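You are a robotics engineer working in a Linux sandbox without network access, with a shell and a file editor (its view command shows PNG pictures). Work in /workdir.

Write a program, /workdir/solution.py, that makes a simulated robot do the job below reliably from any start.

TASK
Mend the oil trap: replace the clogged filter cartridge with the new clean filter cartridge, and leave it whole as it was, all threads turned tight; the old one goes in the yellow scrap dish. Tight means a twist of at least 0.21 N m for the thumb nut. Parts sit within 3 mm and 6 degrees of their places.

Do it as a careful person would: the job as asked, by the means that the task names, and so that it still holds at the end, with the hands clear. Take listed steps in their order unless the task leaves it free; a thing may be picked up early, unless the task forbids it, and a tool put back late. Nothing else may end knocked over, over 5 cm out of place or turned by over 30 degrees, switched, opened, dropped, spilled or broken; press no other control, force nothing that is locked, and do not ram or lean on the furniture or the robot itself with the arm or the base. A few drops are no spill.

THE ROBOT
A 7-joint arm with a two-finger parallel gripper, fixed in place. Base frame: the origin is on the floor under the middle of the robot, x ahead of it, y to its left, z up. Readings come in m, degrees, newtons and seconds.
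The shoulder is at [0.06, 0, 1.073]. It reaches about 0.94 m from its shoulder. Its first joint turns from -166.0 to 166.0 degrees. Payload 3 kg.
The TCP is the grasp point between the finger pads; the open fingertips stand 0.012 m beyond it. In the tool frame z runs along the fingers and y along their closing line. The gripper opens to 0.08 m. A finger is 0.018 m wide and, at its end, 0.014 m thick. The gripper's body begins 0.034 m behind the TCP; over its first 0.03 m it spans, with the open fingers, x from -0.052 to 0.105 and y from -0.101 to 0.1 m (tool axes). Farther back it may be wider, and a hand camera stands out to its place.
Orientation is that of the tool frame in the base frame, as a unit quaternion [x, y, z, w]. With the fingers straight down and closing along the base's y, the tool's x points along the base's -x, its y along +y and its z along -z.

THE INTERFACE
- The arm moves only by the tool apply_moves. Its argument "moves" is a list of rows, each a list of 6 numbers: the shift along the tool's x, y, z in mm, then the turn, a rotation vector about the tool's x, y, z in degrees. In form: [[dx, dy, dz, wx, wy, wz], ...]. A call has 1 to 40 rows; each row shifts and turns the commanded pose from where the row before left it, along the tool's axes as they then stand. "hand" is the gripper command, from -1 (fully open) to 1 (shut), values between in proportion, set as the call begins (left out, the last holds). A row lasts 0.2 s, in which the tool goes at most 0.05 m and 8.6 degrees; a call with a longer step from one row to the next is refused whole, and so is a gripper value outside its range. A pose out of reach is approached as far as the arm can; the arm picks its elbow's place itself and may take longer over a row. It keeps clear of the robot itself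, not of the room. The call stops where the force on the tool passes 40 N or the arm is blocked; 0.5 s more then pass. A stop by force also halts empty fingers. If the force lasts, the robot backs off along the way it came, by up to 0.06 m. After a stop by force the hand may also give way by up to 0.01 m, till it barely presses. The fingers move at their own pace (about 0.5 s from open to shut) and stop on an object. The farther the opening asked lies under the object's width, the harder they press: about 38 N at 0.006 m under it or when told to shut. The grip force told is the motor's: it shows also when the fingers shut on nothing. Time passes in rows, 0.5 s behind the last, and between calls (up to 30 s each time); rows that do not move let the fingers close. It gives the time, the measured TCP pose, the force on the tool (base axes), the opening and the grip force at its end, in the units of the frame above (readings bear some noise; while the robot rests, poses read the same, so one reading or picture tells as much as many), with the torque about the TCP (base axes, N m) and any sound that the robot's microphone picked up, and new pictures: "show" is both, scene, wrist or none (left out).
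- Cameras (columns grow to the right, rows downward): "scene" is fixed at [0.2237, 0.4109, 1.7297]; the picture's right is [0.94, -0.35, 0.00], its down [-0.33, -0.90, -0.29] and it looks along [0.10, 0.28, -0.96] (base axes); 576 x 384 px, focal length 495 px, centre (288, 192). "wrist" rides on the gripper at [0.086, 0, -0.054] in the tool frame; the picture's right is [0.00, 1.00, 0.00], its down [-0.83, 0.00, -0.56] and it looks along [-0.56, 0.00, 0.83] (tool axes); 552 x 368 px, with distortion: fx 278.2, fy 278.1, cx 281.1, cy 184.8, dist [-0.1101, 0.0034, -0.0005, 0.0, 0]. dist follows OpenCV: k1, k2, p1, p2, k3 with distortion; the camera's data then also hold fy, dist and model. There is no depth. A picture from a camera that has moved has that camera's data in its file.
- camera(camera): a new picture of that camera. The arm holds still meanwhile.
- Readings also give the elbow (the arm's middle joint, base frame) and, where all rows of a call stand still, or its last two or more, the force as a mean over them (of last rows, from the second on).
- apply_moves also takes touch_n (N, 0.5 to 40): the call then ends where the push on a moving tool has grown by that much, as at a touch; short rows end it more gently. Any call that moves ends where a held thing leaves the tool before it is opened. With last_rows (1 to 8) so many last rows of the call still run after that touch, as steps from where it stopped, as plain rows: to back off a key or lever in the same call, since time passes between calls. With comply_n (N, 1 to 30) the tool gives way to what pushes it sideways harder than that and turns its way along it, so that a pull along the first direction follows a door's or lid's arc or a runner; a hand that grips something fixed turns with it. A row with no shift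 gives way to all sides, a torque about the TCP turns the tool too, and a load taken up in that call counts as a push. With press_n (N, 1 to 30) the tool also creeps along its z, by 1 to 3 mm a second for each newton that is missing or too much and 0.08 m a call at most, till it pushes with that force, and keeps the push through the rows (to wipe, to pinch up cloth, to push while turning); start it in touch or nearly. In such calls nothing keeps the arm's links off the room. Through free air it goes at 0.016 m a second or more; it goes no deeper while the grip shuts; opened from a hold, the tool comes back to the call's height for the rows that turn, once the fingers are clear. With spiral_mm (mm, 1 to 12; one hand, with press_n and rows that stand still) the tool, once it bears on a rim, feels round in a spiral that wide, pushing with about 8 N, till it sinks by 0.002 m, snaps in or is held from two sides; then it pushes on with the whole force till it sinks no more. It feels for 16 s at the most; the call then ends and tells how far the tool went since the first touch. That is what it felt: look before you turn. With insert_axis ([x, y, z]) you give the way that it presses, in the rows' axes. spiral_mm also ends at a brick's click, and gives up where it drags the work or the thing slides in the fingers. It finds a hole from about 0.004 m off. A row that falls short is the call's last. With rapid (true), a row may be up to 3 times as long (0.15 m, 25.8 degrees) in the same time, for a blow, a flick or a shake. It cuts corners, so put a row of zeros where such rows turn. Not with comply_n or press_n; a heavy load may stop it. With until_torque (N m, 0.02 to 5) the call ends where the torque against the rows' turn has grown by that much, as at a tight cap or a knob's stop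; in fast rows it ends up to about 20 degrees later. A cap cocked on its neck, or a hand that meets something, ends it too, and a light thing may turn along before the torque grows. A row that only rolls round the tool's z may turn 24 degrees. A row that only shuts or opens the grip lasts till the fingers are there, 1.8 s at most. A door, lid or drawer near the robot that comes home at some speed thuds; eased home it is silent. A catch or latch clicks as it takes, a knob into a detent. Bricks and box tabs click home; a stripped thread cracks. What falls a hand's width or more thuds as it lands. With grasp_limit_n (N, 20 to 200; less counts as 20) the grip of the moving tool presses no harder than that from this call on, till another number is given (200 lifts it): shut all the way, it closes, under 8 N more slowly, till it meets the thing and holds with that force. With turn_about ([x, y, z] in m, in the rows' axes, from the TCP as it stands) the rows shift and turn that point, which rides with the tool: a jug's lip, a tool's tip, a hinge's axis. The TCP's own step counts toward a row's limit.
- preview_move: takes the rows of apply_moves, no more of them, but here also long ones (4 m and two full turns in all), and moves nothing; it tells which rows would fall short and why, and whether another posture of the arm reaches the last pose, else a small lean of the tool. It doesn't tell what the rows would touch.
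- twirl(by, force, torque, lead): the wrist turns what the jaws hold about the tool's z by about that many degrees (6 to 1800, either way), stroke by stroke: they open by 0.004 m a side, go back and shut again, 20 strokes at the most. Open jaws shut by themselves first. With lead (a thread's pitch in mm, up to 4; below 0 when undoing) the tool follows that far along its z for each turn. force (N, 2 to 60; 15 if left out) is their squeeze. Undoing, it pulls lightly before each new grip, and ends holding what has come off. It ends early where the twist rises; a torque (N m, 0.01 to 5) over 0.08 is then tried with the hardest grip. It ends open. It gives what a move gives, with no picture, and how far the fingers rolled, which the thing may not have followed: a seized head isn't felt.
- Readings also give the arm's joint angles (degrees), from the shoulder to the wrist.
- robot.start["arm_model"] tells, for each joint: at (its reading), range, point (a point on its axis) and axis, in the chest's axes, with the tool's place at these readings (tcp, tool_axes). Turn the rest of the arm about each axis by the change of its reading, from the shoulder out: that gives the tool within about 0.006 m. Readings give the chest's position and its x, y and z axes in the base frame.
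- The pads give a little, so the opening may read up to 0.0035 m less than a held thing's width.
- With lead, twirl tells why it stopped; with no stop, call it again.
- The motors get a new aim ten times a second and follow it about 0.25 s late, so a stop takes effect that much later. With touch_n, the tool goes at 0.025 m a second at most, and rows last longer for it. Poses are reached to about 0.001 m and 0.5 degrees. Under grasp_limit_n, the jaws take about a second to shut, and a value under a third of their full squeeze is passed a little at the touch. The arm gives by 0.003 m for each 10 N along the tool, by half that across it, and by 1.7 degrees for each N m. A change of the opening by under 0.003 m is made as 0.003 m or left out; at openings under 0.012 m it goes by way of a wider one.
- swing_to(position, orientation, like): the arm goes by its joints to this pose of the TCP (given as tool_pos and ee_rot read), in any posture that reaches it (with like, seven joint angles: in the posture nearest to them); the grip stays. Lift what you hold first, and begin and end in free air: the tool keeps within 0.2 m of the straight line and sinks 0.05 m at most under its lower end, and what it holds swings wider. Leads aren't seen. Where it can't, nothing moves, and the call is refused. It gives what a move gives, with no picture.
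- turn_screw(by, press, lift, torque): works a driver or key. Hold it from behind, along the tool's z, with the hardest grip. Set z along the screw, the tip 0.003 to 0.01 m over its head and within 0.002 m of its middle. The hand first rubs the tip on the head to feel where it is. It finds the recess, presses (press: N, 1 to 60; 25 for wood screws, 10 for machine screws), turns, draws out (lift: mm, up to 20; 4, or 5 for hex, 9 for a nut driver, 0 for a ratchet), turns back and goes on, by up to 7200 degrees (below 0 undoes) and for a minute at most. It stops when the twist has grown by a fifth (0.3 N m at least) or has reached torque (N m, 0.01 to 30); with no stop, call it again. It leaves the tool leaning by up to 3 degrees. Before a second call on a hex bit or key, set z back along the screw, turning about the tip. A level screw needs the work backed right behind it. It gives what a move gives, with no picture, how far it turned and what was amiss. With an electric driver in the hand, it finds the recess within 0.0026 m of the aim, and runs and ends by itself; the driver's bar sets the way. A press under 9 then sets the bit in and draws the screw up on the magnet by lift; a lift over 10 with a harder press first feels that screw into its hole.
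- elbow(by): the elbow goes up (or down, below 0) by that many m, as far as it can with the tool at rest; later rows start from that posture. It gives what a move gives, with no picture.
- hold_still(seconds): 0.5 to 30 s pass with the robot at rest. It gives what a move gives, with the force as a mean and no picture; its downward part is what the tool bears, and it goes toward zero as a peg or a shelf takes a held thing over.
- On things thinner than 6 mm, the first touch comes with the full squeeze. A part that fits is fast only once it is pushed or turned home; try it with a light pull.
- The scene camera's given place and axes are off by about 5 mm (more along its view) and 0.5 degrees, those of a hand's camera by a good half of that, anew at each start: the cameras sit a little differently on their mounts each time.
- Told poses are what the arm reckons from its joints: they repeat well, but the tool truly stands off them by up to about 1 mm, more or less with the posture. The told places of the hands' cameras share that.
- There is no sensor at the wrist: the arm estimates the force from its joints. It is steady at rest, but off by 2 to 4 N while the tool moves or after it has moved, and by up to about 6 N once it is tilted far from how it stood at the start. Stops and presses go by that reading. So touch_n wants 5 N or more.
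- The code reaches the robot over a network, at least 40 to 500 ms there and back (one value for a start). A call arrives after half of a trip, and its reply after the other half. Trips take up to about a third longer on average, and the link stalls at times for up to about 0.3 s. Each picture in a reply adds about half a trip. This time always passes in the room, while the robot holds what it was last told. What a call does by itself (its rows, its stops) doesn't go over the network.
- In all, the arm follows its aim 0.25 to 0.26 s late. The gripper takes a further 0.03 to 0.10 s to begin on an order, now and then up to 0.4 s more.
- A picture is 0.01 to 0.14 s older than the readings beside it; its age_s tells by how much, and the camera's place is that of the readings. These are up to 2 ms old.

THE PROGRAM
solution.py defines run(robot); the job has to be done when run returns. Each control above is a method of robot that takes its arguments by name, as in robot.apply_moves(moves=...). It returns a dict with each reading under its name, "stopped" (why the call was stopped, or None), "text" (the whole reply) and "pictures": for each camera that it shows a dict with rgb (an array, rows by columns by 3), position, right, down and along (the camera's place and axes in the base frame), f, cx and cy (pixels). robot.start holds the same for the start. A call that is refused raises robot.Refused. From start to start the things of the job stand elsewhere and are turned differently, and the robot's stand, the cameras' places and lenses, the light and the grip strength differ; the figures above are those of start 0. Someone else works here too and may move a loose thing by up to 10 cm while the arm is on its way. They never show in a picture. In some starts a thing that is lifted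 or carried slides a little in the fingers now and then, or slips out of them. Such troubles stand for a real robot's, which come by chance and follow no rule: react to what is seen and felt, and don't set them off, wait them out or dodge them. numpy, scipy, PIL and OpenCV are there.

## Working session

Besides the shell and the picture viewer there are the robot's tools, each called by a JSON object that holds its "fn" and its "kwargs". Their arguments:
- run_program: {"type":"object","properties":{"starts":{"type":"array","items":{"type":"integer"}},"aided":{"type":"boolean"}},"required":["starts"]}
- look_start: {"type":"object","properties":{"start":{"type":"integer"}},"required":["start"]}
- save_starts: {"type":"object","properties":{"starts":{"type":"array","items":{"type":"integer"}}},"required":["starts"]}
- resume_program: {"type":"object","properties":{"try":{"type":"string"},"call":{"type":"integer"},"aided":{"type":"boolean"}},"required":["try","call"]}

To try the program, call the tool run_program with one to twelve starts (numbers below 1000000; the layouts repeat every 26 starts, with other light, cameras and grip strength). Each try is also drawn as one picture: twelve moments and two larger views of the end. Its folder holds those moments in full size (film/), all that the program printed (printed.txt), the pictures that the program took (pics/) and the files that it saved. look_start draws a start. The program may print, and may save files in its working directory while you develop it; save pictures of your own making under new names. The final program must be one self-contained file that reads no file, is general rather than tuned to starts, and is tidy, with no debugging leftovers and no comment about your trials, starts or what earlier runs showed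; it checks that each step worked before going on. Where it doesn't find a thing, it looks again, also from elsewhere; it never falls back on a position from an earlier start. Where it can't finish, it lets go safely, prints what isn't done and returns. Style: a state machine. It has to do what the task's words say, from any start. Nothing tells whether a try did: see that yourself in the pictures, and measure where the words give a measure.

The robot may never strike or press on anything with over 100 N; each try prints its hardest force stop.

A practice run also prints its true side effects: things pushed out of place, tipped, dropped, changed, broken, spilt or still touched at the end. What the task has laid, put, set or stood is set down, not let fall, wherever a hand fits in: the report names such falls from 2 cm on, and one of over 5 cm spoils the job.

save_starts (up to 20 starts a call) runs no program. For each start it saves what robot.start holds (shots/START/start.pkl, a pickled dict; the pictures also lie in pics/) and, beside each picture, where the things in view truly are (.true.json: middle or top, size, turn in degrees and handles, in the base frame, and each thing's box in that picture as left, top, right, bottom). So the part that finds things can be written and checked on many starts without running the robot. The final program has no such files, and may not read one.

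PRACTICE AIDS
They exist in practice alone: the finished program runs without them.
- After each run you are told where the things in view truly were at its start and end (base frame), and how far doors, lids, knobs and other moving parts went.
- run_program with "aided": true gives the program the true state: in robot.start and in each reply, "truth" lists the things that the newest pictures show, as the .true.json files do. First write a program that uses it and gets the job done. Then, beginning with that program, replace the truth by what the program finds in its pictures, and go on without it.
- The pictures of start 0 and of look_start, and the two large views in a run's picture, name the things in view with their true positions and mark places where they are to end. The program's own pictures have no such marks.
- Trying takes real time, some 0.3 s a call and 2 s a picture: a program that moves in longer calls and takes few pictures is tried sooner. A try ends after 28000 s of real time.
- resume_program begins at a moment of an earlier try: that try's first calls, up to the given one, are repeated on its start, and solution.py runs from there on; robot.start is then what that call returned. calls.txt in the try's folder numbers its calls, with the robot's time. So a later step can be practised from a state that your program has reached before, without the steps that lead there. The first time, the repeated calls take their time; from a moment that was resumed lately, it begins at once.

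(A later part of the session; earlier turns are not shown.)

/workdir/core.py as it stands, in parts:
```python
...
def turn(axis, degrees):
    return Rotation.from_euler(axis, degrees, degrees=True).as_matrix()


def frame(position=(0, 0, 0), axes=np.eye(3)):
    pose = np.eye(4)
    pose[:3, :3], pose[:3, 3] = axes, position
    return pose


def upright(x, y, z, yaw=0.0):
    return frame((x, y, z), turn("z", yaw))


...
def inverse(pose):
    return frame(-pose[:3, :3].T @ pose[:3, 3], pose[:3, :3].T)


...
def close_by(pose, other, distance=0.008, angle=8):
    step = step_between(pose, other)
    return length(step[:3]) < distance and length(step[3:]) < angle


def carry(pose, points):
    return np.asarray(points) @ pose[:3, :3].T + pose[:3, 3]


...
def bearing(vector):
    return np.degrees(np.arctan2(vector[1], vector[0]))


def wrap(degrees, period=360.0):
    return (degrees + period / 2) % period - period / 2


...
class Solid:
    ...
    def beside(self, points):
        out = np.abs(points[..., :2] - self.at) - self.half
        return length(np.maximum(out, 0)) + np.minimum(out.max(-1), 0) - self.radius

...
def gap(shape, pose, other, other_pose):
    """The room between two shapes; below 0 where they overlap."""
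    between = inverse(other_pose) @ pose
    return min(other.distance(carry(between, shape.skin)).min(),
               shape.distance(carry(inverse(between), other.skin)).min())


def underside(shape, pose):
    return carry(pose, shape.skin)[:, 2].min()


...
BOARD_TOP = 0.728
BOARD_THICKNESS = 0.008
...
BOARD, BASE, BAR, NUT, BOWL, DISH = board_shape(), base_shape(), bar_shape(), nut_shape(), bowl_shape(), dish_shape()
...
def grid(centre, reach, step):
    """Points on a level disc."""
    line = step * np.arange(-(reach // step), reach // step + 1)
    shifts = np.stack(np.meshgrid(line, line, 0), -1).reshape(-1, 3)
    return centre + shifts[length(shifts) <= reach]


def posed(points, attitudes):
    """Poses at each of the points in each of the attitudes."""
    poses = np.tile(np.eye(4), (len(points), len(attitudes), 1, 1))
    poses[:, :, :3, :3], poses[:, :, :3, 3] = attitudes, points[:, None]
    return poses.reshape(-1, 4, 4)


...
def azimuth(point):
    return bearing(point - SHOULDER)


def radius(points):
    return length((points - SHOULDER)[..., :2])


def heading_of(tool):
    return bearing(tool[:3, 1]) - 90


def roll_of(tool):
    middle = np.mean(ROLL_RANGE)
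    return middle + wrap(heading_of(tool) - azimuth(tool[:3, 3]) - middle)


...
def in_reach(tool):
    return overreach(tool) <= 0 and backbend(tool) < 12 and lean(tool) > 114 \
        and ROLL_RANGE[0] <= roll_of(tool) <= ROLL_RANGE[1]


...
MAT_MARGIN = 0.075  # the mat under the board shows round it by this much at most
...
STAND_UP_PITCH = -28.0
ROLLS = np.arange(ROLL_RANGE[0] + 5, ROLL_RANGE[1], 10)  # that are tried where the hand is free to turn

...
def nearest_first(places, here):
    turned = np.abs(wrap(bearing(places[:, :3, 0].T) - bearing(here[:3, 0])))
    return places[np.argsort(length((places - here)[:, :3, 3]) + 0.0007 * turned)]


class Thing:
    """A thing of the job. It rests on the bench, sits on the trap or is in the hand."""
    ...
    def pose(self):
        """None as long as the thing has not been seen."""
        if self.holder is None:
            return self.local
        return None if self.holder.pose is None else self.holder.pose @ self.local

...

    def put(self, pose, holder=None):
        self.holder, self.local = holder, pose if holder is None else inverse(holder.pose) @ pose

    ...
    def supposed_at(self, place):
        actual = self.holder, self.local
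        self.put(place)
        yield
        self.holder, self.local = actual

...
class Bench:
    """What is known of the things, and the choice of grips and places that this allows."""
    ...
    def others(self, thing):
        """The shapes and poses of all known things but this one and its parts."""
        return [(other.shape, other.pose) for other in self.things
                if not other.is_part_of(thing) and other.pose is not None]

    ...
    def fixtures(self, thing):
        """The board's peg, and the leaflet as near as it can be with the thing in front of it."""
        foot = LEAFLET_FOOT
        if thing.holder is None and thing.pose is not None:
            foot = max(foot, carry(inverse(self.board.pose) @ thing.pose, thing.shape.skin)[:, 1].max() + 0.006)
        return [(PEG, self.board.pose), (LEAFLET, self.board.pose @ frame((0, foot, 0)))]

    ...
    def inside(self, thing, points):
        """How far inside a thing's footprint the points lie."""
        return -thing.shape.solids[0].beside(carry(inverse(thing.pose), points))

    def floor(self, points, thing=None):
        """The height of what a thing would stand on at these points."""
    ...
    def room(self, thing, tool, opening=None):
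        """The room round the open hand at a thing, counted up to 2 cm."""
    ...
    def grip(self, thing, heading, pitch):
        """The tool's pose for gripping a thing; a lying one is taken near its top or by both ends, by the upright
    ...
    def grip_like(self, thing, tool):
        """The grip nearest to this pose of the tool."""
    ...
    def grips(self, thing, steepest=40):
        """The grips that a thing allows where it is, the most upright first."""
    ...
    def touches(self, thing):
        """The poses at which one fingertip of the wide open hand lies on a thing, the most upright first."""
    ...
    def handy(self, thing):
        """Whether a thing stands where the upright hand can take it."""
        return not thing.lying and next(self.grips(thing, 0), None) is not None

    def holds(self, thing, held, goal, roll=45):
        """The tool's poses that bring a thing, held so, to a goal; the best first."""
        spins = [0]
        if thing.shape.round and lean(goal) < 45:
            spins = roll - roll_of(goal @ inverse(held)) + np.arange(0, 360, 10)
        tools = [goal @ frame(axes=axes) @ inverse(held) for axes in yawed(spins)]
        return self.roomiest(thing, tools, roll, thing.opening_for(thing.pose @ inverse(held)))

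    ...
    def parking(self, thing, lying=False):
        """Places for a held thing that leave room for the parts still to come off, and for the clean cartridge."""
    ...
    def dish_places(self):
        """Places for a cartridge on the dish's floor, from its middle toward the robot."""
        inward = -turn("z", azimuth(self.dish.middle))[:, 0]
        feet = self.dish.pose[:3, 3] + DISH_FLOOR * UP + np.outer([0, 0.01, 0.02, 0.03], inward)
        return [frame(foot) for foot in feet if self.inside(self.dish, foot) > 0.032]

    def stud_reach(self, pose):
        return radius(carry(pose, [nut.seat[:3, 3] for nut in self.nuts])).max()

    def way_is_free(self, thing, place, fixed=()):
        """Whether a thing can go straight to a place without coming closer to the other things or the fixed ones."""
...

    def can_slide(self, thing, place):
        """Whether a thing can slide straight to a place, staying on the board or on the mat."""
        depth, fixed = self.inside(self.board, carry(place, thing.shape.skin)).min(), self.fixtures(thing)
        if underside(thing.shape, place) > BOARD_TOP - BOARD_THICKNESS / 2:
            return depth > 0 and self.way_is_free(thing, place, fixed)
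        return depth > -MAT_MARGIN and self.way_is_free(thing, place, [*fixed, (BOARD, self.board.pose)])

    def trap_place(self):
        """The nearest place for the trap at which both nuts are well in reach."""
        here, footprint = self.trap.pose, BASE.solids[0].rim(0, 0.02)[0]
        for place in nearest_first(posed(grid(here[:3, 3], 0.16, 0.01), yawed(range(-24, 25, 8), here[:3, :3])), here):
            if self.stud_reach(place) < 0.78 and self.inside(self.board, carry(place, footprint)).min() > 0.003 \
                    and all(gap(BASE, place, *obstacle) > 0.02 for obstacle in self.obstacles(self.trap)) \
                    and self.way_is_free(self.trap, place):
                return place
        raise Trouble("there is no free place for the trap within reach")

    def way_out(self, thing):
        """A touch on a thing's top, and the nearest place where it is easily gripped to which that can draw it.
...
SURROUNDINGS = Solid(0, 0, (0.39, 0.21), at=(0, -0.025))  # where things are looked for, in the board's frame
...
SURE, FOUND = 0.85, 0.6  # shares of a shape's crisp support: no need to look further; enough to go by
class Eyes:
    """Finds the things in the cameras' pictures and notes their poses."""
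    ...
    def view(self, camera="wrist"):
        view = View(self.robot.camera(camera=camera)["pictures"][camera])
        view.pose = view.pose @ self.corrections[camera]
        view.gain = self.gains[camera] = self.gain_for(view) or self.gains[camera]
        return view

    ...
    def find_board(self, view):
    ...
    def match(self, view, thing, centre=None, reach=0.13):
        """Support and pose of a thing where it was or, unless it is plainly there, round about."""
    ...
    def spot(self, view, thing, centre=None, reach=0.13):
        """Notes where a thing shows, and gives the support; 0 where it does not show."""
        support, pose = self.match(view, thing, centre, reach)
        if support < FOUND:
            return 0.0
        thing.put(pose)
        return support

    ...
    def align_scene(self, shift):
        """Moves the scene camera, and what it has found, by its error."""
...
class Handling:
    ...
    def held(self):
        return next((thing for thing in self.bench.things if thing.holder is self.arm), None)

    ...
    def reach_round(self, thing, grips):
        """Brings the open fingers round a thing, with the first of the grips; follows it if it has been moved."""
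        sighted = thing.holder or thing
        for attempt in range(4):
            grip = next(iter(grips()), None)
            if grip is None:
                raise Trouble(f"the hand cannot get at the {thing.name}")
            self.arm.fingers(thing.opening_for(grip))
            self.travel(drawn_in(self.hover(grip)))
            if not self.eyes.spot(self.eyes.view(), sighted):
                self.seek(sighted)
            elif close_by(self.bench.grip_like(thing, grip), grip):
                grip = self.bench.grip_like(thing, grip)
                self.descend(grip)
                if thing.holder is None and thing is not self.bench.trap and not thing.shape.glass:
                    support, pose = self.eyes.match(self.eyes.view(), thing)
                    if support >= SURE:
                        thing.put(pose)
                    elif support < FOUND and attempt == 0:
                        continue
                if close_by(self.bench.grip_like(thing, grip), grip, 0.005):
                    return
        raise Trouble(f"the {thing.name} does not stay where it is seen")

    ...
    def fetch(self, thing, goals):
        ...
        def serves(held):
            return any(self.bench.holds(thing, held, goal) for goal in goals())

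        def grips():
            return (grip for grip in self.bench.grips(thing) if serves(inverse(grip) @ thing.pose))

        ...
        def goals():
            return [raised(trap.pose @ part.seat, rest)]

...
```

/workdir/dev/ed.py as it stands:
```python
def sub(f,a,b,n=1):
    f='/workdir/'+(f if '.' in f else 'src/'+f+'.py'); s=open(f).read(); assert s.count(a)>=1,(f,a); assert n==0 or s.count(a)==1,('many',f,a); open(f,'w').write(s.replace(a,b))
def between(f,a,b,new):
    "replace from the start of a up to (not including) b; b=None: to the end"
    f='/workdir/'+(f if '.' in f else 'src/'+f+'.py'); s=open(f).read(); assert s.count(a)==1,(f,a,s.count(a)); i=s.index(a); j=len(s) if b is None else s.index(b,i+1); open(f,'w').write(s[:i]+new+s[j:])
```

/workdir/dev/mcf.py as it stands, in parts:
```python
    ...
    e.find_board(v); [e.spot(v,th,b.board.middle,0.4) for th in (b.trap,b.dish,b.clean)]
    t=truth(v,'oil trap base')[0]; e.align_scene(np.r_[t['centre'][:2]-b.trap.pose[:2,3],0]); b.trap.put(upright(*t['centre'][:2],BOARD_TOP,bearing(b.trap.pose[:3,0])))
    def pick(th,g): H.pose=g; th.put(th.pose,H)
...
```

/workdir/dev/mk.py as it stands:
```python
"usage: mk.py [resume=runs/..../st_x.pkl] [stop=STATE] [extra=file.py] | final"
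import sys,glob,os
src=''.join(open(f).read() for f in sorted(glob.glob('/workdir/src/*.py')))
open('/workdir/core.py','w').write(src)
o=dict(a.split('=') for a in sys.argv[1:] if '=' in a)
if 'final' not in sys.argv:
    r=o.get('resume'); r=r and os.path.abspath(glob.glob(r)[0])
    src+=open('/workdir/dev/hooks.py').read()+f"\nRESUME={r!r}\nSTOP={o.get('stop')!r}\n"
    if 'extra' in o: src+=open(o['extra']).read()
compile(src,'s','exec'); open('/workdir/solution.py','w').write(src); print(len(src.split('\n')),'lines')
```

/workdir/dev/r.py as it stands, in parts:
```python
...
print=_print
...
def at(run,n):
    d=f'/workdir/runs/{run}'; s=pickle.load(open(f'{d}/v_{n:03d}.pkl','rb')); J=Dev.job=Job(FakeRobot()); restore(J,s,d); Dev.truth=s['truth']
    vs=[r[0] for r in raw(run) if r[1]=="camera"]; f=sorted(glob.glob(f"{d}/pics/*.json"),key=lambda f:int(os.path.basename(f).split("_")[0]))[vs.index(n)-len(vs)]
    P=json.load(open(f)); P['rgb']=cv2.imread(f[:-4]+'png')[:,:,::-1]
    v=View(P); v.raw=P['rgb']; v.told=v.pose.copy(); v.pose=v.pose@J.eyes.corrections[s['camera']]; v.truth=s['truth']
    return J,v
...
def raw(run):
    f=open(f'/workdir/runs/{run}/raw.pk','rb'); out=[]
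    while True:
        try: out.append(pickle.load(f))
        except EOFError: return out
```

```bash
cd /workdir && n=$(grep "in the way" runs/054_start332/log.txt | head -1 | sed 's/^\[\([0-9]*\).*/\1/'); W=230 dev/lg 054_start332 $((n-6)) $((n+14)) all
```

```text
[202 383] . apply 6 [ 0.7 -0.7 -84.3 0. 0. 0. ] {} -> [437.9 636.2 880.1] F [0.7, 0.6, 0.1] w 0.0517
[203 383] spot oil trap 1.18 [1.18] err [ 0.6 0.1 -0.5] dyaw 0.2
[203 383] see_seated clean cartridge True [1.37] err [-0.4 -0.9 0. ]
[203 383] let_go clean cartridge err [-0.4 -0.9 0. ]
[203 383] ===== FIT_BOWL
[204 384] . apply 1 [0. 0. 0. 0. 0. 0.] {'hand': -0.92, gl: 200} -> [437.9 636.2 880.9] F [0.8, -0.7, -1.6] w 0.0767
[205 386] . apply 7 [ 33.7 151. -0.3 -0.6 -0.3 49.5] {} -> [348.3 503.8 880. ] F [0.8, -0.2, -1.2] w 0.0767
[206 386] spot bowl 1.30 [1.3] err [ 0. -0.1 -0. ]
[207 388] . apply 1 [ 0.1 -0.6 0. -0. 0. -0.2] {} -> [349.5 503.5 879.9] F [0.3, -0.5, -1.1] w 0.0767
[208 392] !! TRUE bowl at rest [70. 18.1 0. 1. ] [0.419, 0.522, 0.761] 1 5.0
[208 392] . apply 22 [ -0.3 0.2 102.9 -0. -0. -0.1] {'touch_n': 11} -> [350. 504.2 806.2] F [1.1, -2.0, 0.4] w 0.0767 ["stopped in row 17: the force on the tool changed by as much as was asked; the commanded pose now lies on the r
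[208 392] PRINT Trying to fit the bowl: something is in the way of the hand.
[208 392] ===== RECOVER
[209 396] . apply 16 [ 0.1 -0.3 -74. 0. 0. 0. ] {'touch_n': 22} -> [349. 503.8 878.6] F [1.7, -0.8, -2.0] w 0.0767
[209 396] ===== FIT_BOWL
[210 397] . apply 1 [0. 0. 0. 0. 0. 0.] {'hand': -0.92, gl: 200} -> [349. 503.9 878.5] F [1.7, -0.8, -2.0] w 0.0767
[211 398] . apply 1 [ 0. 0.5 -0.6 -0.1 -0.1 0.3] {} -> [349. 503.8 879.5] F [0.1, -0.4, -1.8] w 0.0767
[212 398] spot bowl 1.16 [0.15, 0.1, 1.16] err [ 1.3 1.8 -0. ]
[213 400] !! TRUE bowl at rest [-1.3 -1.8 0. 0. ] [0.419, 0.521, 0.761] 0 5.0
[213 400] . apply 1 [0. 0. 0. 0. 0. 0.] {'hand': -0.92, gl: 200} -> [349. 503.8 879.4] F [0.1, -0.3, -1.8] w 0.0767
[214 401] . apply 3 [ -1.8 -73.7 -0.2 -0. -0. 4.6] {} -> [419.7 522.9 879.4] F [0.6, -1.4, -0.7] w 0.0767
[215 401] spot bowl 1.33 [1.33] err [-0. 0.2 -0. ]
[216 402] . apply 1 [1.4 1.3 0. 0.2 0. 0.1] {} -> [419.5 521.3 879.3] F [0.9, -1.2, -0.9] w 0.0767
[217 407] . apply 22 [ 0.1 0.3 102.5 -0.1 0.1 -0.1] {'touch_n': 11} -> [418.7 520.9 776.9] F [0.5, 0.2, 0.0] w 0.0767
[218 409] . apply 1 [0. 0. 0. 0. 0. 0.] {'hand': 1.0, gl: 25} -> [418.7 520.8 776.8] F [0.3, 0.2, 0.1] w 0.0578
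[218 409] clasp bowl w 0.0578 err [-0.3 0.2 -0. ] tool-err [-0.2 0.3 0. ] local [-0.2 0.1 48.8]
[219 412] . apply 13 [ -82.6 -76.5 -139.5 -0.1 -0.2 -53.8] {} -> [437.8 636.7 916.2] F [-0.3, -1.2, -0.6] w 0.0578
[220 412] see_held bowl None [] err [-0.5 -0.2 0.4] tilt 0.3/0 tool-err [-0.3 0.4 -0.4] local [-0.2 0.1 48.8]
[220 412] spot oil trap 1.18 [1.18] err [ 0.3 0. -0.5] dyaw 0.2
[221 413] . apply 1 [ 0. 0.5 -0. 0.1 -0.1 -0.1] {} -> [437.7 636.4 916.6] F [0.4, -0.7, -1.9] w 0.0578
[222 418] . apply 21 [ 0.4 0.3 95.3 0.1 -0.1 0.1] {'touch_n': 11} -> [437.1 636.6 819.9] F [0.5, 0.8, -2.1] w 0.0578
```

```bash
cd /workdir && cat > /tmp/t.py <<'E'
exec(open('/workdir/dev/r.py').read())
J,v=at('054_start331',227); b=J.bench; th=b.bar
J2,v2=at('054_start331',200); cv2.imwrite('/tmp/a.png',np.hstack([v.raw[:,:,::-1],at('054_start331',150)[1].raw[:,:,::-1]]))
for o in b.things: print(o.name,(carry(inverse(b.board.pose),o.middle)*1e3).round(),round(bearing((inverse(b.board.pose)@o.pose)[:3,0])), 'gap',round(gap(BAR,th.pose,o.shape,o.pose)*1e3))
for pitch in (0,10,-10,20,-20,30,-30,40,-40):
    print('  ',pitch,[ (round(b.room(th,g)*1e3,1),bool(in_reach(g)),round(roll_of(g))) for g in [b.grip(th,bearing(th.pose[:3,0])+h,pitch) for h in (0,180)]])
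T=list(b.touches(th)); print('touches',len(T))
here=th.pose; P=nearest_first(posed(grid(here[:3,3],0.15,0.012),[here[:3,:3]]),here); n=0
for p in P:
    if b.can_slide(th,p):
        with th.supposed_at(p): room=max((b.room(th,g) for g in b.grips(th,0)),default=0)
        if room>0: print(((p-here)[:2,3]*1e3).round(),round(room*1e3,1),end='; '); n+=1
        if n>25: break
print('slides',sum(b.can_slide(th,p) for p in P),len(P))
E
python3 /tmp/t.py | sed 's/np.float64//g'
```

```text
scrap dish [-191.   81.   12.] 0 gap 168
oil trap [  8. -25.  59.] 41 gap 5
clean cartridge [  8. -25.  52.] 41 gap 57
clogged cartridge [-191.   72.   29.] 5 gap 214
bowl [  8. -25.  60.] 41 gap 47
clamp bar [ -36. -134.    6.] 19 gap 0
first thumb nut [-222. -126.    8.] 4 gap 103
second thumb nut [ 220. -125.    8.] 4 gap 171
   0 [((-6.0), True, -52), ((-6.0), True, 128)]
   10 [((-20.4), True, -52), ((0.6), True, 128)]
   -10 [((0.6), True, -52), ((-20.4), True, 128)]
   20 [((-27.5), True, -52), ((1.6), True, 128)]
   -20 [((1.6), True, -52), ((-27.5), True, 128)]
   30 [((-24.6), True, -52), ((1.1), True, 128)]
   -30 [((1.1), True, -52), ((-24.6), True, 128)]
   40 [((-23.3), True, -52), ((0.7), True, 128)]
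   -40 [((-9.9), True, -52), ((-23.3), True, 128)]
touches 275
slides 11 489
```

View /tmp/a.png

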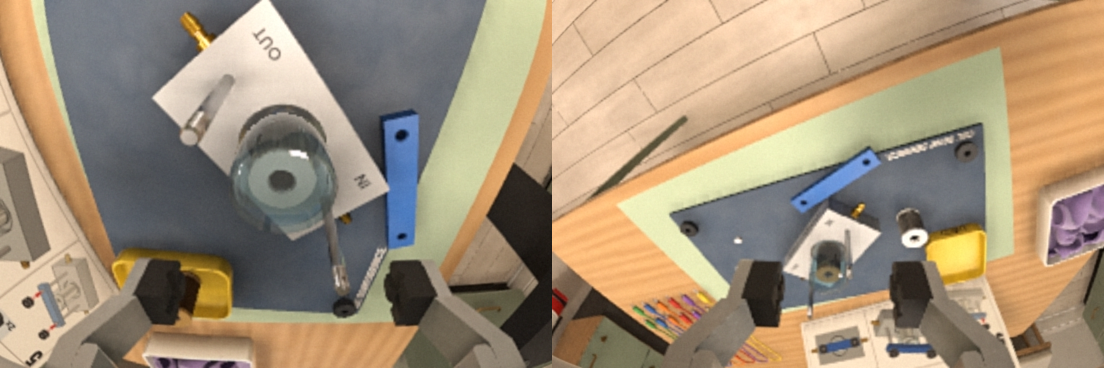

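```bash
cd /workdir && cat > dev/mcb.py <<'E'
"bars and nuts that land flat anywhere near the trap or their parking place: is there a way?"
import sys,os; sys.path.insert(0,'/workdir/dev')
from t import *
class Hand: pose=frame((0,0,2.)); width=0.08
stats={}
def classify(b,H,th):
    g=next(b.grips(th),None)
    if g is not None:
        P=th.pose; H.pose=g; th.put(P,H); r='g' if next(b.parking(th),None) is not None else 'P'; th.put(P); return r
    try: b.way_out(th); return 'd'
    except Trouble: return 'R' if radius(th.middle)>0.8 else 'X'
def sample(b,H,th,origin,rng,n):
    holder,local=th.holder,th.local; sh=th.shape; line=''
    while len(line)<n:
        c=origin[:3,3]+rng.uniform(0,0.15)*turn('z',rng.uniform(0,360))[:,0]; c[2]=b.floor(c)
        q=upright(*c,rng.uniform(0,360))
        if any(gap(sh,q,*o)<-0.0005 for o in b.others(th)+[(BOARD,b.board.pose)]+b.fixtures(b.trap)) or SURROUNDINGS.beside(carry(inverse(b.board.pose),c))>0: continue
        th.put(q); r=classify(b,H,th); line+=r; stats[th.name[-3:]+r]=stats.get(th.name[-3:]+r,0)+1
        if r in 'RXP' and os.environ.get('V'): print("   ",r,th.name[-3:],"r %.3f"%radius(c),"board",(carry(inverse(b.board.pose),c)[:2]*1e3).round(),"trap",(carry(inverse(b.trap.pose),c)[:2]*1e3).round(),"ax %.0f"%wrap(bearing(q[:3,0])-bearing(b.trap.pose[:3,0]),180),"touches",len([*islice(b.touches(th),40)]),"gaps",[(o.name[:5],round(gap(sh,q,o.shape,o.pose)*1e3)) for o in b.things if o is not th and o.holder is None and gap(sh,q,o.shape,o.pose)<0.025])
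    th.holder,th.local=holder,local
    return line+' '
for s in map(int,sys.argv[1:]):
    rng=np.random.default_rng(s); t0=time.time()
    v=shot(s); b=Bench(); H=Hand(); e=Eyes(None,H,b)
    e.find_board(v); [e.spot(v,th,b.board.middle,0.4) for th in (b.trap,b.dish,b.clean)]
    t=truth(v,'oil trap base')[0]; e.align_scene(np.r_[t['centre'][:2]-b.trap.pose[:2,3],0]); b.trap.put(upright(*t['centre'][:2],BOARD_TOP,bearing(b.trap.pose[:3,0])))
    def pick(th,g): H.pose=g; th.put(th.pose,H)
    def park(th,lying=False): th.put(next(b.parking(th,lying)))
    if b.clean.pose is None or b.clean.lying: continue
    if not b.handy(b.clean): pick(b.clean,next(b.grips(b.clean))); park(b.clean)
    if b.stud_reach(b.trap.pose)>0.797: b.trap.put(b.trap_place())
    for th in (*b.nuts,b.bar,b.bowl):
        pick(th,next(b.grips(th)) if th.shape is not NUT else b.grip(th,azimuth(th.middle)+45,0)); park(th)
    b.clogged.put(b.dish_places()[0])
    for th in (b.clean,b.bowl): th.holder,th.local=b.trap,th.seat
    line='bar '+sample(b,H,b.bar,b.trap.pose,rng,7)+sample(b,H,b.bar,b.bar.pose,rng,4); b.bar.holder,b.bar.local=b.trap,b.bar.seat
    line+='nut '+sample(b,H,b.nuts[0],b.trap.pose,rng,7)+sample(b,H,b.nuts[0],b.nuts[0].pose,rng,3)
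    print(s,line,'%.0fs'%(time.time()-t0),flush=True)
print(stats)
E
(timeout 560 python3 dev/mcb.py 1 2 3 4 5 6 7 8 > /tmp/m1 2>&1 &  timeout 560 python3 dev/mcb.py 13 14 16 18 19 20 22 25 > /tmp/m2 2>&1; wait); cat /tmp/m1 /tmp/m2
```

```text
1 bar ggdgggg dggd nut Xgggdgg ggg  76s
2 bar dgXggdg gggg nut ggggggg ggg  58s
3 bar ggdgXdg gggg nut gdggggg ggg  74s
4 bar RRXRdRR gddX nut gRgggRX ggg  72s
5 bar gXRdRRR gdgg nut RRgRdRR ggg  76s
6 bar dddgddd gdgg nut gRggRgg ggg  69s
7 bar gXggRdd gggg nut gRggggR ggg  66s
13 bar dXgdgdg gggg nut RXRRXgg ggg  64s
14 bar gddgRgR gdgd nut dRdgRdR ggg  58s
16 bar dgdgXdd dggd nut dgggggg ggg  65s
18 bar XRdgRXd gggg nut ggggRgg ggd  65s
19 bar dXdXddg ggdg nut ggggRgg ggg  57s
20 bar RgXgggg gXgX nut gRggRgg ggg  73s
22 bar RRRRgXR gXgX nut ggdggRR gdg  90s
25 bar gggdddg Xgdg nut ggggggg ggg  73s
{'bard': 24, 'barX': 13, 'barg': 41, 'nutR': 12, 'nutX': 2, 'nutg': 59, 'barR': 10, 'nutd': 7}
```

```bash
cd /workdir && diff -rq src /tmp/src_054
grep -n "def grip(" -A 42 src/f_bench.py; grep -n "\.grip(\|grip_like(\|\.grips(" src/*.py | cut -c1-170
```

```text
156:    def grip(self, thing, heading, pitch):
157-        """The tool's pose for gripping a thing; a lying one is taken near its top or by both ends, by the upright
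158-        hand with the fingertips higher than the board's peg."""
159-        axes = tool_axes(heading, pitch)
160-        if thing.lying:
161-            above_axis = 0.0025 if abs(pitch) > 5 else max(0.0025, 0.0235 - thing.shape.span)
162-            along = thing.shape.middle if thing.is_endwise(axes) else (thing.shape.height - 0.017) * UP
163-            return frame(carry(thing.pose, along) - above_axis * axes[:, 2], axes)
164-        height = max(thing.grip_height, 0.0135 + 0.009 * abs(np.sin(np.radians(pitch))))
165-        return frame(thing.pose[:3, 3] + height * UP, axes)
166-
167-    def grip_like(self, thing, tool):
168-        """The grip nearest to this pose of the tool."""
169-        heading = heading_of(tool)
170-        if thing.lying:
171-            heading += wrap(bearing(thing.pose[:3, 2]) + 90 * thing.is_endwise(tool) - heading, 180)
172-        elif not thing.shape.round:
173-            heading += wrap(bearing(thing.pose[:3, 0]) - heading, 180)
174-        return self.grip(thing, heading, np.degrees(np.arcsin(tool[2, 0])))
175-
176-    def grips(self, thing, steepest=40):
177-        """The grips that a thing allows where it is, the most upright first."""
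178-        if thing.lying:
179-            headings = bearing(thing.pose[:3, 2]) + np.arange(0, 360, 180 if thing.shape.glass else 90)
180-        elif thing.shape.round:
181-            headings = azimuth(thing.middle) + ROLLS
182-        else:
183-            headings = bearing(thing.pose[:3, 0]) + np.array([0, 180])
184-        for pitch in range(0, (10 if thing is self.trap else steepest) + 1, 10):
185-            tools = [self.grip(thing, heading, way) for heading in headings for way in {pitch, -pitch}]
186-            yield from (tool for tool in self.roomiest(thing, tools)
187-                        if gap(hand_shape(thing.opening_for(tool)), tool, thing.shape, thing.pose) > 0.003)
188-
189-    def touches(self, thing):
190-        """The poses at which one fingertip of the wide open hand lies on a thing, the most upright first."""
191-        offsets = [0] if thing.shape.round else [0, 0.03, -0.03, 0.055, -0.055]
192-        for pitch, offset in product((0, 20, -20, 40, -40, 55), offsets):
193-            top, headings = carry(thing.pose, (offset, 0, thing.shape.height)), azimuth(thing.middle) + ROLLS
194-            if thing.lying:
195-                top = thing.middle + thing.shape.span * UP
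196-                headings = bearing(thing.pose[:3, 2]) + np.arange(0, 360, 180 if pitch else 10)
197-            tips = [(-0.009 * np.sign(pitch), side * (FULL_OPENING / 2 + 0.007), FINGERTIP) for side in (-1, 1)]
198-            tools = [frame(top, tool_axes(heading, pitch)) @ inverse(frame(tip))
src/f_bench.py:167:    def grip_like(self, thing, tool):
src/f_bench.py:174:        return self.grip(thing, heading, np.degrees(np.arcsin(tool[2, 0])))
src/f_bench.py:185:            tools = [self.grip(thing, heading, way) for heading in headings for way in {pitch, -pitch}]
src/f_bench.py:204:        return self.roomiest(thing, [self.grip(thing, bearing(-thing.pose[:3, 2]), STAND_UP_PITCH)])
src/f_bench.py:209:        return self.roomiest(thing, [self.grip(thing, heading, STAND_UP_PITCH + 90) for heading in headings])
src/f_bench.py:213:        return not thing.lying and next(self.grips(thing, 0), None) is not None
src/f_bench.py:315:                    room = max((self.room(thing, grip) for grip in self.grips(thing, 40 * thing.lying)), default=0)
src/h_hand.py:107:            elif close_by(self.bench.grip_like(thing, grip), grip):
src/h_hand.py:108:                grip = self.bench.grip_like(thing, grip)
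src/h_hand.py:116:                if close_by(self.bench.grip_like(thing, grip), grip, 0.005):
src/h_hand.py:135:        self.reach_round(thing, grips or (lambda: self.bench.grips(thing)))
src/h_hand.py:207:        self.pick(trap, lambda: (grip for grip in self.bench.grips(trap)
src/h_hand.py:235:        if thing.holder is None and next(bench.grips(thing), None) is None:
src/h_hand.py:237:        self.pick(thing, lambda: thing.lying and bench.standing_grips(thing) or bench.grips(thing))
src/h_hand.py:253:            return (grip for grip in self.bench.grips(thing) if serves(inverse(grip) @ thing.pose))
src/i_nuts.py:27:        self.handling.reach_round(nut, lambda: [self.bench.grip(nut, azimuth(nut.middle) + roll, 0)])
src/i_nuts.py:49:        self.arm.go(self.bench.grip_like(nut, self.arm.aim))
```

```bash
cd /workdir && cat > /tmp/e.py <<'E'
import sys; sys.path.insert(0,'/workdir/dev')
from ed import *
between('f_bench','    def grip_like','    def grips(','')
sub('f_bench','''    def put(self, pose, holder=None):''','''    def follow(self, tool, pose):
        """Where a tool belongs now that was placed for the thing at another pose."""
        if self.shape.round and not self.lying:
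            return frame((self.pose - pose)[:3, 3]) @ tool
        return self.pose @ inverse(pose) @ tool

    def put(self, pose, holder=None):''')
sub('f_bench','''ROLLS = np.arange''','''BAR_OFFSETS = (0, 0.03, -0.03, 0.05, -0.05)  # from its middle, at which the loose bar may be gripped or touched
ROLLS = np.arange''')
sub('f_bench','''        for pitch in range(0, (10 if thing is self.trap else steepest) + 1, 10):
            tools = [self.grip(thing, heading, way) for heading in headings for way in {pitch, -pitch}]
''','''        offsets = BAR_OFFSETS if thing is self.bar and thing.holder is None else [0]
        for pitch, offset in product(range(0, (10 if thing is self.trap else steepest) + 1, 10), offsets):
            tools = [frame(offset * thing.pose[:3, 0]) @ self.grip(thing, heading, way)
                     for heading in headings for way in {pitch, -pitch}]
''')
sub('f_bench','''        offsets = [0] if thing.shape.round else [0, 0.03, -0.03, 0.055, -0.055]
        for pitch, offset in product((0, 20, -20, 40, -40, 55), offsets):''','''        for pitch, offset in product((0, 20, -20, 40, -40, 55), [0] if thing.shape.round else BAR_OFFSETS):''')
between('f_bench','    def can_slide','    def trap_place','''    def can_slide(self, thing, place):
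        """Whether a thing can slide straight to a place, staying on the board or on the mat."""
        depth, present = (self.inside(self.board, carry(pose, thing.shape.skin)).min() for pose in (place, thing.pose))
        if underside(thing.shape, place) > BOARD_TOP - BOARD_THICKNESS / 2:
            return depth > min(0, present) and self.inside(self.board, carry(place, thing.shape.middle)) > 0.01 \\
                and self.way_is_free(thing, place, self.fixtures(thing))
        return depth > -MAT_MARGIN and self.way_is_free(thing, place, [*self.fixtures(thing), (BOARD, self.board.pose)])

''')
sub('h_hand','''            grip = next(iter(grips()), None)
''','''            grip, pose = next(iter(grips()), None), thing.pose
''')
sub('h_hand','''            elif close_by(self.bench.grip_like(thing, grip), grip):
                grip = self.bench.grip_like(thing, grip)
''','''            elif close_by(thing.follow(grip, pose), grip):
                grip, pose = thing.follow(grip, pose), thing.pose
''')
sub('h_hand','''                    support, pose = self.eyes.match(self.eyes.view(), thing)
                    if support >= SURE:
                        thing.put(pose)''','''                    support, seen = self.eyes.match(self.eyes.view(), thing)
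                    if support >= SURE:
                        thing.put(seen)''')
sub('h_hand','close_by(self.bench.grip_like(thing, grip), grip, 0.005)','close_by(thing.follow(grip, pose), grip, 0.005)')
sub('h_hand','''            return any(self.bench.holds(thing, held, goal) for goal in goals())''',
'''            balanced = thing.shape.round or abs(held[0, 3]) < 0.02
            return balanced and any(self.bench.holds(thing, held, goal) for goal in goals())''')
sub('i_nuts','self.bench.grip_like(nut, self.arm.aim)','self.bench.grip(nut, heading_of(self.arm.aim), 0)')
E
python3 /tmp/e.py; python3 dev/mk.py; grep -n grip_like src/* dev/*.py; export V=1; (timeout 560 python3 dev/mcb.py 1 2 3 4 5 6 7 > /tmp/m1 2>&1 &  timeout 560 python3 dev/mcb.py 13 16 18 19 20 22 25 > /tmp/m2 2>&1; wait); cat /tmp/m1 /tmp/m2
```

```text
2094 lines
    X nut r 0.744 board [  0. 151.] trap [ -4. -74.] ax 20 touches 0 gaps [('oil t', 14)]
1 bar ggdgggg gggg nut Xgggdgg ggg  83s
2 bar ggdggdg gggg nut ggggggg ggg  56s
3 bar ggdggdg gggg nut gdggggg ggg  74s
    R bar r 0.846 board [49. 80.] trap [117.  29.] ax 85 touches 0 gaps [('oil t', 0)]
    R bar r 0.860 board [  7. 108.] trap [112.  80.] ax -20 touches 4 gaps []
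    R bar r 0.867 board [  8. 115.] trap [119.  82.] ax -36 touches 2 gaps []
    R nut r 0.813 board [-10.  64.] trap [67. 65.] ax -86 touches 0 gaps [('oil t', 5)]
    R nut r 0.848 board [13. 93.] trap [105.  65.] ax -60 touches 0 gaps [('oil t', 19)]
    X nut r 0.672 board [ 22. -96.] trap [-38. -60.] ax 85 touches 0 gaps [('oil t', 0)]
4 bar RddRdgR gggg nut gRgggRX ggg  79s
    R bar r 0.869 board [ 67. 137.] trap [-12. 100.] ax 24 touches 0 gaps [('oil t', 13)]
    R bar r 0.902 board [142. 131.] trap [ 60. 125.] ax -25 touches 0 gaps []
    R bar r 0.909 board [138. 141.] trap [ 52. 133.] ax -5 touches 0 gaps []
    R nut r 0.914 board [122. 157.] trap [ 30. 141.] ax -50 touches 0 gaps []
    R nut r 0.848 board [153.  59.] trap [99. 64.] ax 28 touches 2 gaps [('oil t', 13)]
    R nut r 0.867 board [ 67. 135.] trap [-11.  98.] ax -18 touches 0 gaps []
    R nut r 0.820 board [-68. 142.] trap [-137.   51.] ax 53 touches 2 gaps []
    R nut r 0.834 board [ 14. 124.] trap [-54.  66.] ax -68 touches 0 gaps [('oil t', 6)]
5 bar ggdgRRR gdgg nut RRgRdRR ggg  76s
    R nut r 0.862 board [228. 132.] trap [116.  43.] ax 24 touches 0 gaps [('oil t', 24)]
    R nut r 0.802 board [123. 137.] trap [13. 61.] ax 73 touches 0 gaps [('oil t', 1)]
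6 bar ddggdgd gdgg nut gRggRgg ggg  75s
    X bar r 0.791 board [13. 28.] trap [ 8. 74.] ax -1 touches 2 gaps [('oil t', 14)]
    R bar r 0.857 board [93. 62.] trap [ 89. 104.] ax -29 touches 5 gaps []
    R nut r 0.819 board [51. 41.] trap [46. 84.] ax 88 touches 0 gaps [('oil t', 24)]
    R nut r 0.853 board [111.  47.] trap [107.  88.] ax 28 touches 0 gaps []
7 bar gXggRgg gggg nut gRggggR ggg  80s
{'barg': 54, 'bard': 15, 'nutX': 2, 'nutg': 54, 'nutd': 3, 'barR': 7, 'nutR': 11, 'barX': 1}
    X bar r 0.786 board [-33.  99.] trap [-60.  93.] ax 34 touches 14 gaps [('oil t', 16)]
    R nut r 0.868 board [123. 113.] trap [ 95. 115.] ax -54 touches 0 gaps []
    X nut r 0.796 board [57. 67.] trap [31. 65.] ax -14 touches 0 gaps [('oil t', 5)]
    R nut r 0.801 board [50. 77.] trap [23. 75.] ax 87 touches 0 gaps [('oil t', 15)]
    R nut r 0.825 board [ 45. 107.] trap [ 17. 105.] ax 15 touches 0 gaps []
    X nut r 0.786 board [37. 68.] trap [11. 65.] ax 87 touches 0 gaps [('oil t', 5)]
13 bar gXggggg gggg nut RXRRXgg ggg  75s
16 bar ggdggdg dggd nut dgggggg ggg  71s
    X bar r 0.641 board [  12. -149.] trap [ 64. -69.] ax 32 touches 40 gaps [('oil t', 1), ('secon', 2)]
    R nut r 0.820 board [-4. 38.] trap [-36.  90.] ax 40 touches 0 gaps []
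18 bar Xddgdgg gggg nut ggggRgg ggd  58s
    R nut r 0.840 board [ 4. 82.] trap [67. 81.] ax -24 touches 0 gaps [('oil t', 21)]
19 bar ggggggg gggg nut ggggRgg ggg  57s
    R bar r 0.855 board [219. 108.] trap [111.  51.] ax -39 touches 0 gaps [('oil t', 12)]
    R nut r 0.873 board [236. 118.] trap [130.  57.] ax 34 touches 0 gaps []
    R nut r 0.867 board [162. 156.] trap [ 67. 112.] ax 73 touches 0 gaps []
20 bar Rgdgggg gdgg nut gRggRgg ggg  77s
    R bar r 0.842 board [62. 49.] trap [71. 84.] ax -6 touches 0 gaps [('oil t', 24)]
    R bar r 0.840 board [86. 31.] trap [96. 68.] ax -57 touches 9 gaps [('oil t', 15)]
    R bar r 0.855 board [ -9. 101.] trap [ -5. 130.] ax 78 touches 0 gaps [('scrap', 2), ('oil t', 12)]
    R nut r 0.845 board [121.  14.] trap [133.  55.] ax 42 touches 6 gaps []
    R nut r 0.854 board [98. 40.] trap [108.  79.] ax -37 touches 1 gaps []
22 bar RdRdggR gggg nut ggdggRR gdg  94s
25 bar ggggggg gggg nut ggggggg ggg  82s
{'barg': 60, 'barX': 2, 'nutR': 9, 'nutX': 2, 'nutg': 55, 'bard': 11, 'nutd': 4, 'barR': 4}
```

```bash
cd /workdir
python3 dev/mk.py resume=runs/054_start331/st_227_FIT_BAR.pkl
```

```text
2094 lines
```

{"fn": "resume_program", "kwargs": {"try": "054_start331", "call": 227, "aided": true}}

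```text
start 331: the program ran to its end; ended at 937 s after 215 calls; force stops 0; side effects: none; picture: runs/055_start331/film.png
truly, at the start (base frame, m): oil trap base middle [0.353, 0.68, 0.787], turned 37.0 degrees; clean filter cartridge middle [0.538, 0.717, 0.753], turned -4.0 degrees; trap bowl middle [0.353, 0.68, 0.788], turned 37.0 degrees; clamp bar middle [0.353, 0.68, 0.827], turned 37.0 degrees; thumb nut middle [0.309, 0.646, 0.84], turned 37.0 degrees; thumb nut middle [0.398, 0.713, 0.84], turned 37.0 degrees; clogged filter cartridge middle [0.353, 0.68, 0.78], turned 37.0 degrees; yellow scrap dish top [0.163, 0.798, 0.732], turned -4.0 degrees
truly, at the end (base frame, m): oil trap base middle [0.355, 0.679, 0.787], turned 37.0 degrees; clean filter cartridge middle [0.355, 0.679, 0.78], turned 7.0 degrees; trap bowl middle [0.356, 0.679, 0.788], turned 106.0 degrees; clamp bar middle [0.356, 0.678, 0.827], turned 37.0 degrees; thumb nut middle [0.311, 0.645, 0.84], turned -124.0 degrees; thumb nut middle [0.4, 0.713, 0.84], turned -71.0 degrees; clogged filter cartridge middle [0.163, 0.79, 0.757], turned 54.0 degrees; yellow scrap dish top [0.163, 0.799, 0.732], turned -4.0 degrees; parts board middle [0.346, 0.705, 0.727], turned -4.0 degrees; scrap dish middle [0.163, 0.799, 0.74], turned -4.0 degrees; oil trap leaflet middle [0.317, 1.002, 0.853], turned 4.0 degrees
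The oil trap is mended, and the clogged cartridge is in the scrap dish.
calls 442 sim 936s real 665s cpu 12s
```

```bash
cd /workdir && W=170 dev/lg 055_start331 227 285
```

```text
[227 0] ===== FIT_BAR
[230 492] spot clamp bar 1.02 [1.02] err [-0.1 1.4 0. ] dyaw 0.4
[234 502] clasp clamp bar w 0.025 err [-0.4 0. 0. ] dyaw 0.3 tool-err [-0.3 -0.1 -0.2] local [15.1 0. 30.9]
[236 505] see_held clamp bar None [1.01, 0.94, 0.95] err [-0.2 0.5 0.4] tilt 0.2/0 dyaw -0.0 tool-err [ 0.3 -0.6 -0.3] local [15.4 0.2 31.4]
[236 505] spot oil trap 1.23 [1.23] err [ 0.7 1.3 -0.5] dyaw 0.4
[239 508] see_held clamp bar None [0.94, 0.94] err [-0. 0.8 0.8] tilt 0.2/0 dyaw 0.3 tool-err [ 0.8 -0.6 -0.5] local [15.3 0.1 30.5]
[239 508] spot oil trap 1.24 [1.24] err [ 0.3 1.1 -0.5] dyaw 0.3
[241 514] lower clamp bar above 0.4 err [0.2 0.3 0.4] tilt 0.5/0 dyaw 0.3 tool-err [ 0.5 -0.1 -0.2] local [15.3 0.1 30.5]
[244 516] spot oil trap 1.21 [1.21] err [ 0.3 0.8 -0.5] dyaw 0.2
[244 516] see_seated clamp bar True [0.93] err [ 0.3 -0.2 0. ] dyaw 0.2
[244 516] let_go clamp bar err [ 0.3 -0.2 0. ] dyaw 0.2
[244 516] ===== FIT_NUTS
[247 523] spot second nut 1.04 [1.04] err [ 0.9 -0.1 0.5] yaw -93.0
[251 533] clasp second nut w 0.0278 err [-0.4 0.2 -0.5] tilt 0.0/1 yaw -94.0 tool-err [-0.2 0.4 0.5] local [-0.1 -0. 14.8]
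[254 539] see_held second nut None [0.89, 1.06, 1.06] err [0.8 0. 0.1] tilt 0.1/0 yaw -78.0 tool-err [ 0.2 -0.7 -0.1] local [ 0.1 -0.6 14.8]
[254 539] spot oil trap 1.13 [1.13] err [ 1.1 1. -0.5] dyaw 0.4
[257 542] see_held second nut None [1.07, 1.07] err [0.6 0.1 0.6] tilt 0.3/0 yaw -78.0 tool-err [ 0.1 -0.7 -0.6] local [ 0.1 -0.3 14.7]
[257 542] spot oil trap 1.14 [1.14] err [ 0.8 0.8 -0.5] dyaw 0.3
[259 547] lower second nut above 0.3 err [ 0.4 0.1 -0.3] tilt 0.3/0 yaw -79.0 tool-err [ 0.1 -0.4 0.3] local [ 0.1 -0.3 14.7]
[262 549] spot oil trap 1.14 [1.14] err [-0.1 0.7 -0.5] dyaw 0.2
[262 549] see_seated second nut True [1.14] err [ 0.5 0.5 -0.6] yaw -79.0
[262 549] let_go second nut err [ 0.5 0.5 -0.6] yaw -79.0
[265 555] spot oil trap 1.11 [1.11] err [-0.1 0.5 -0.5] dyaw 0.3
[272 566] gauge second nut height 7.66 err [0.2 0.5 0.1] yaw -79.0
[278 576] gauge second nut height 6.61 err [0.5 0.3 0. ] yaw 41.0
[284 586] gauge second nut height 5.92 err [0.4 0.4 0.3] yaw 161.0
```

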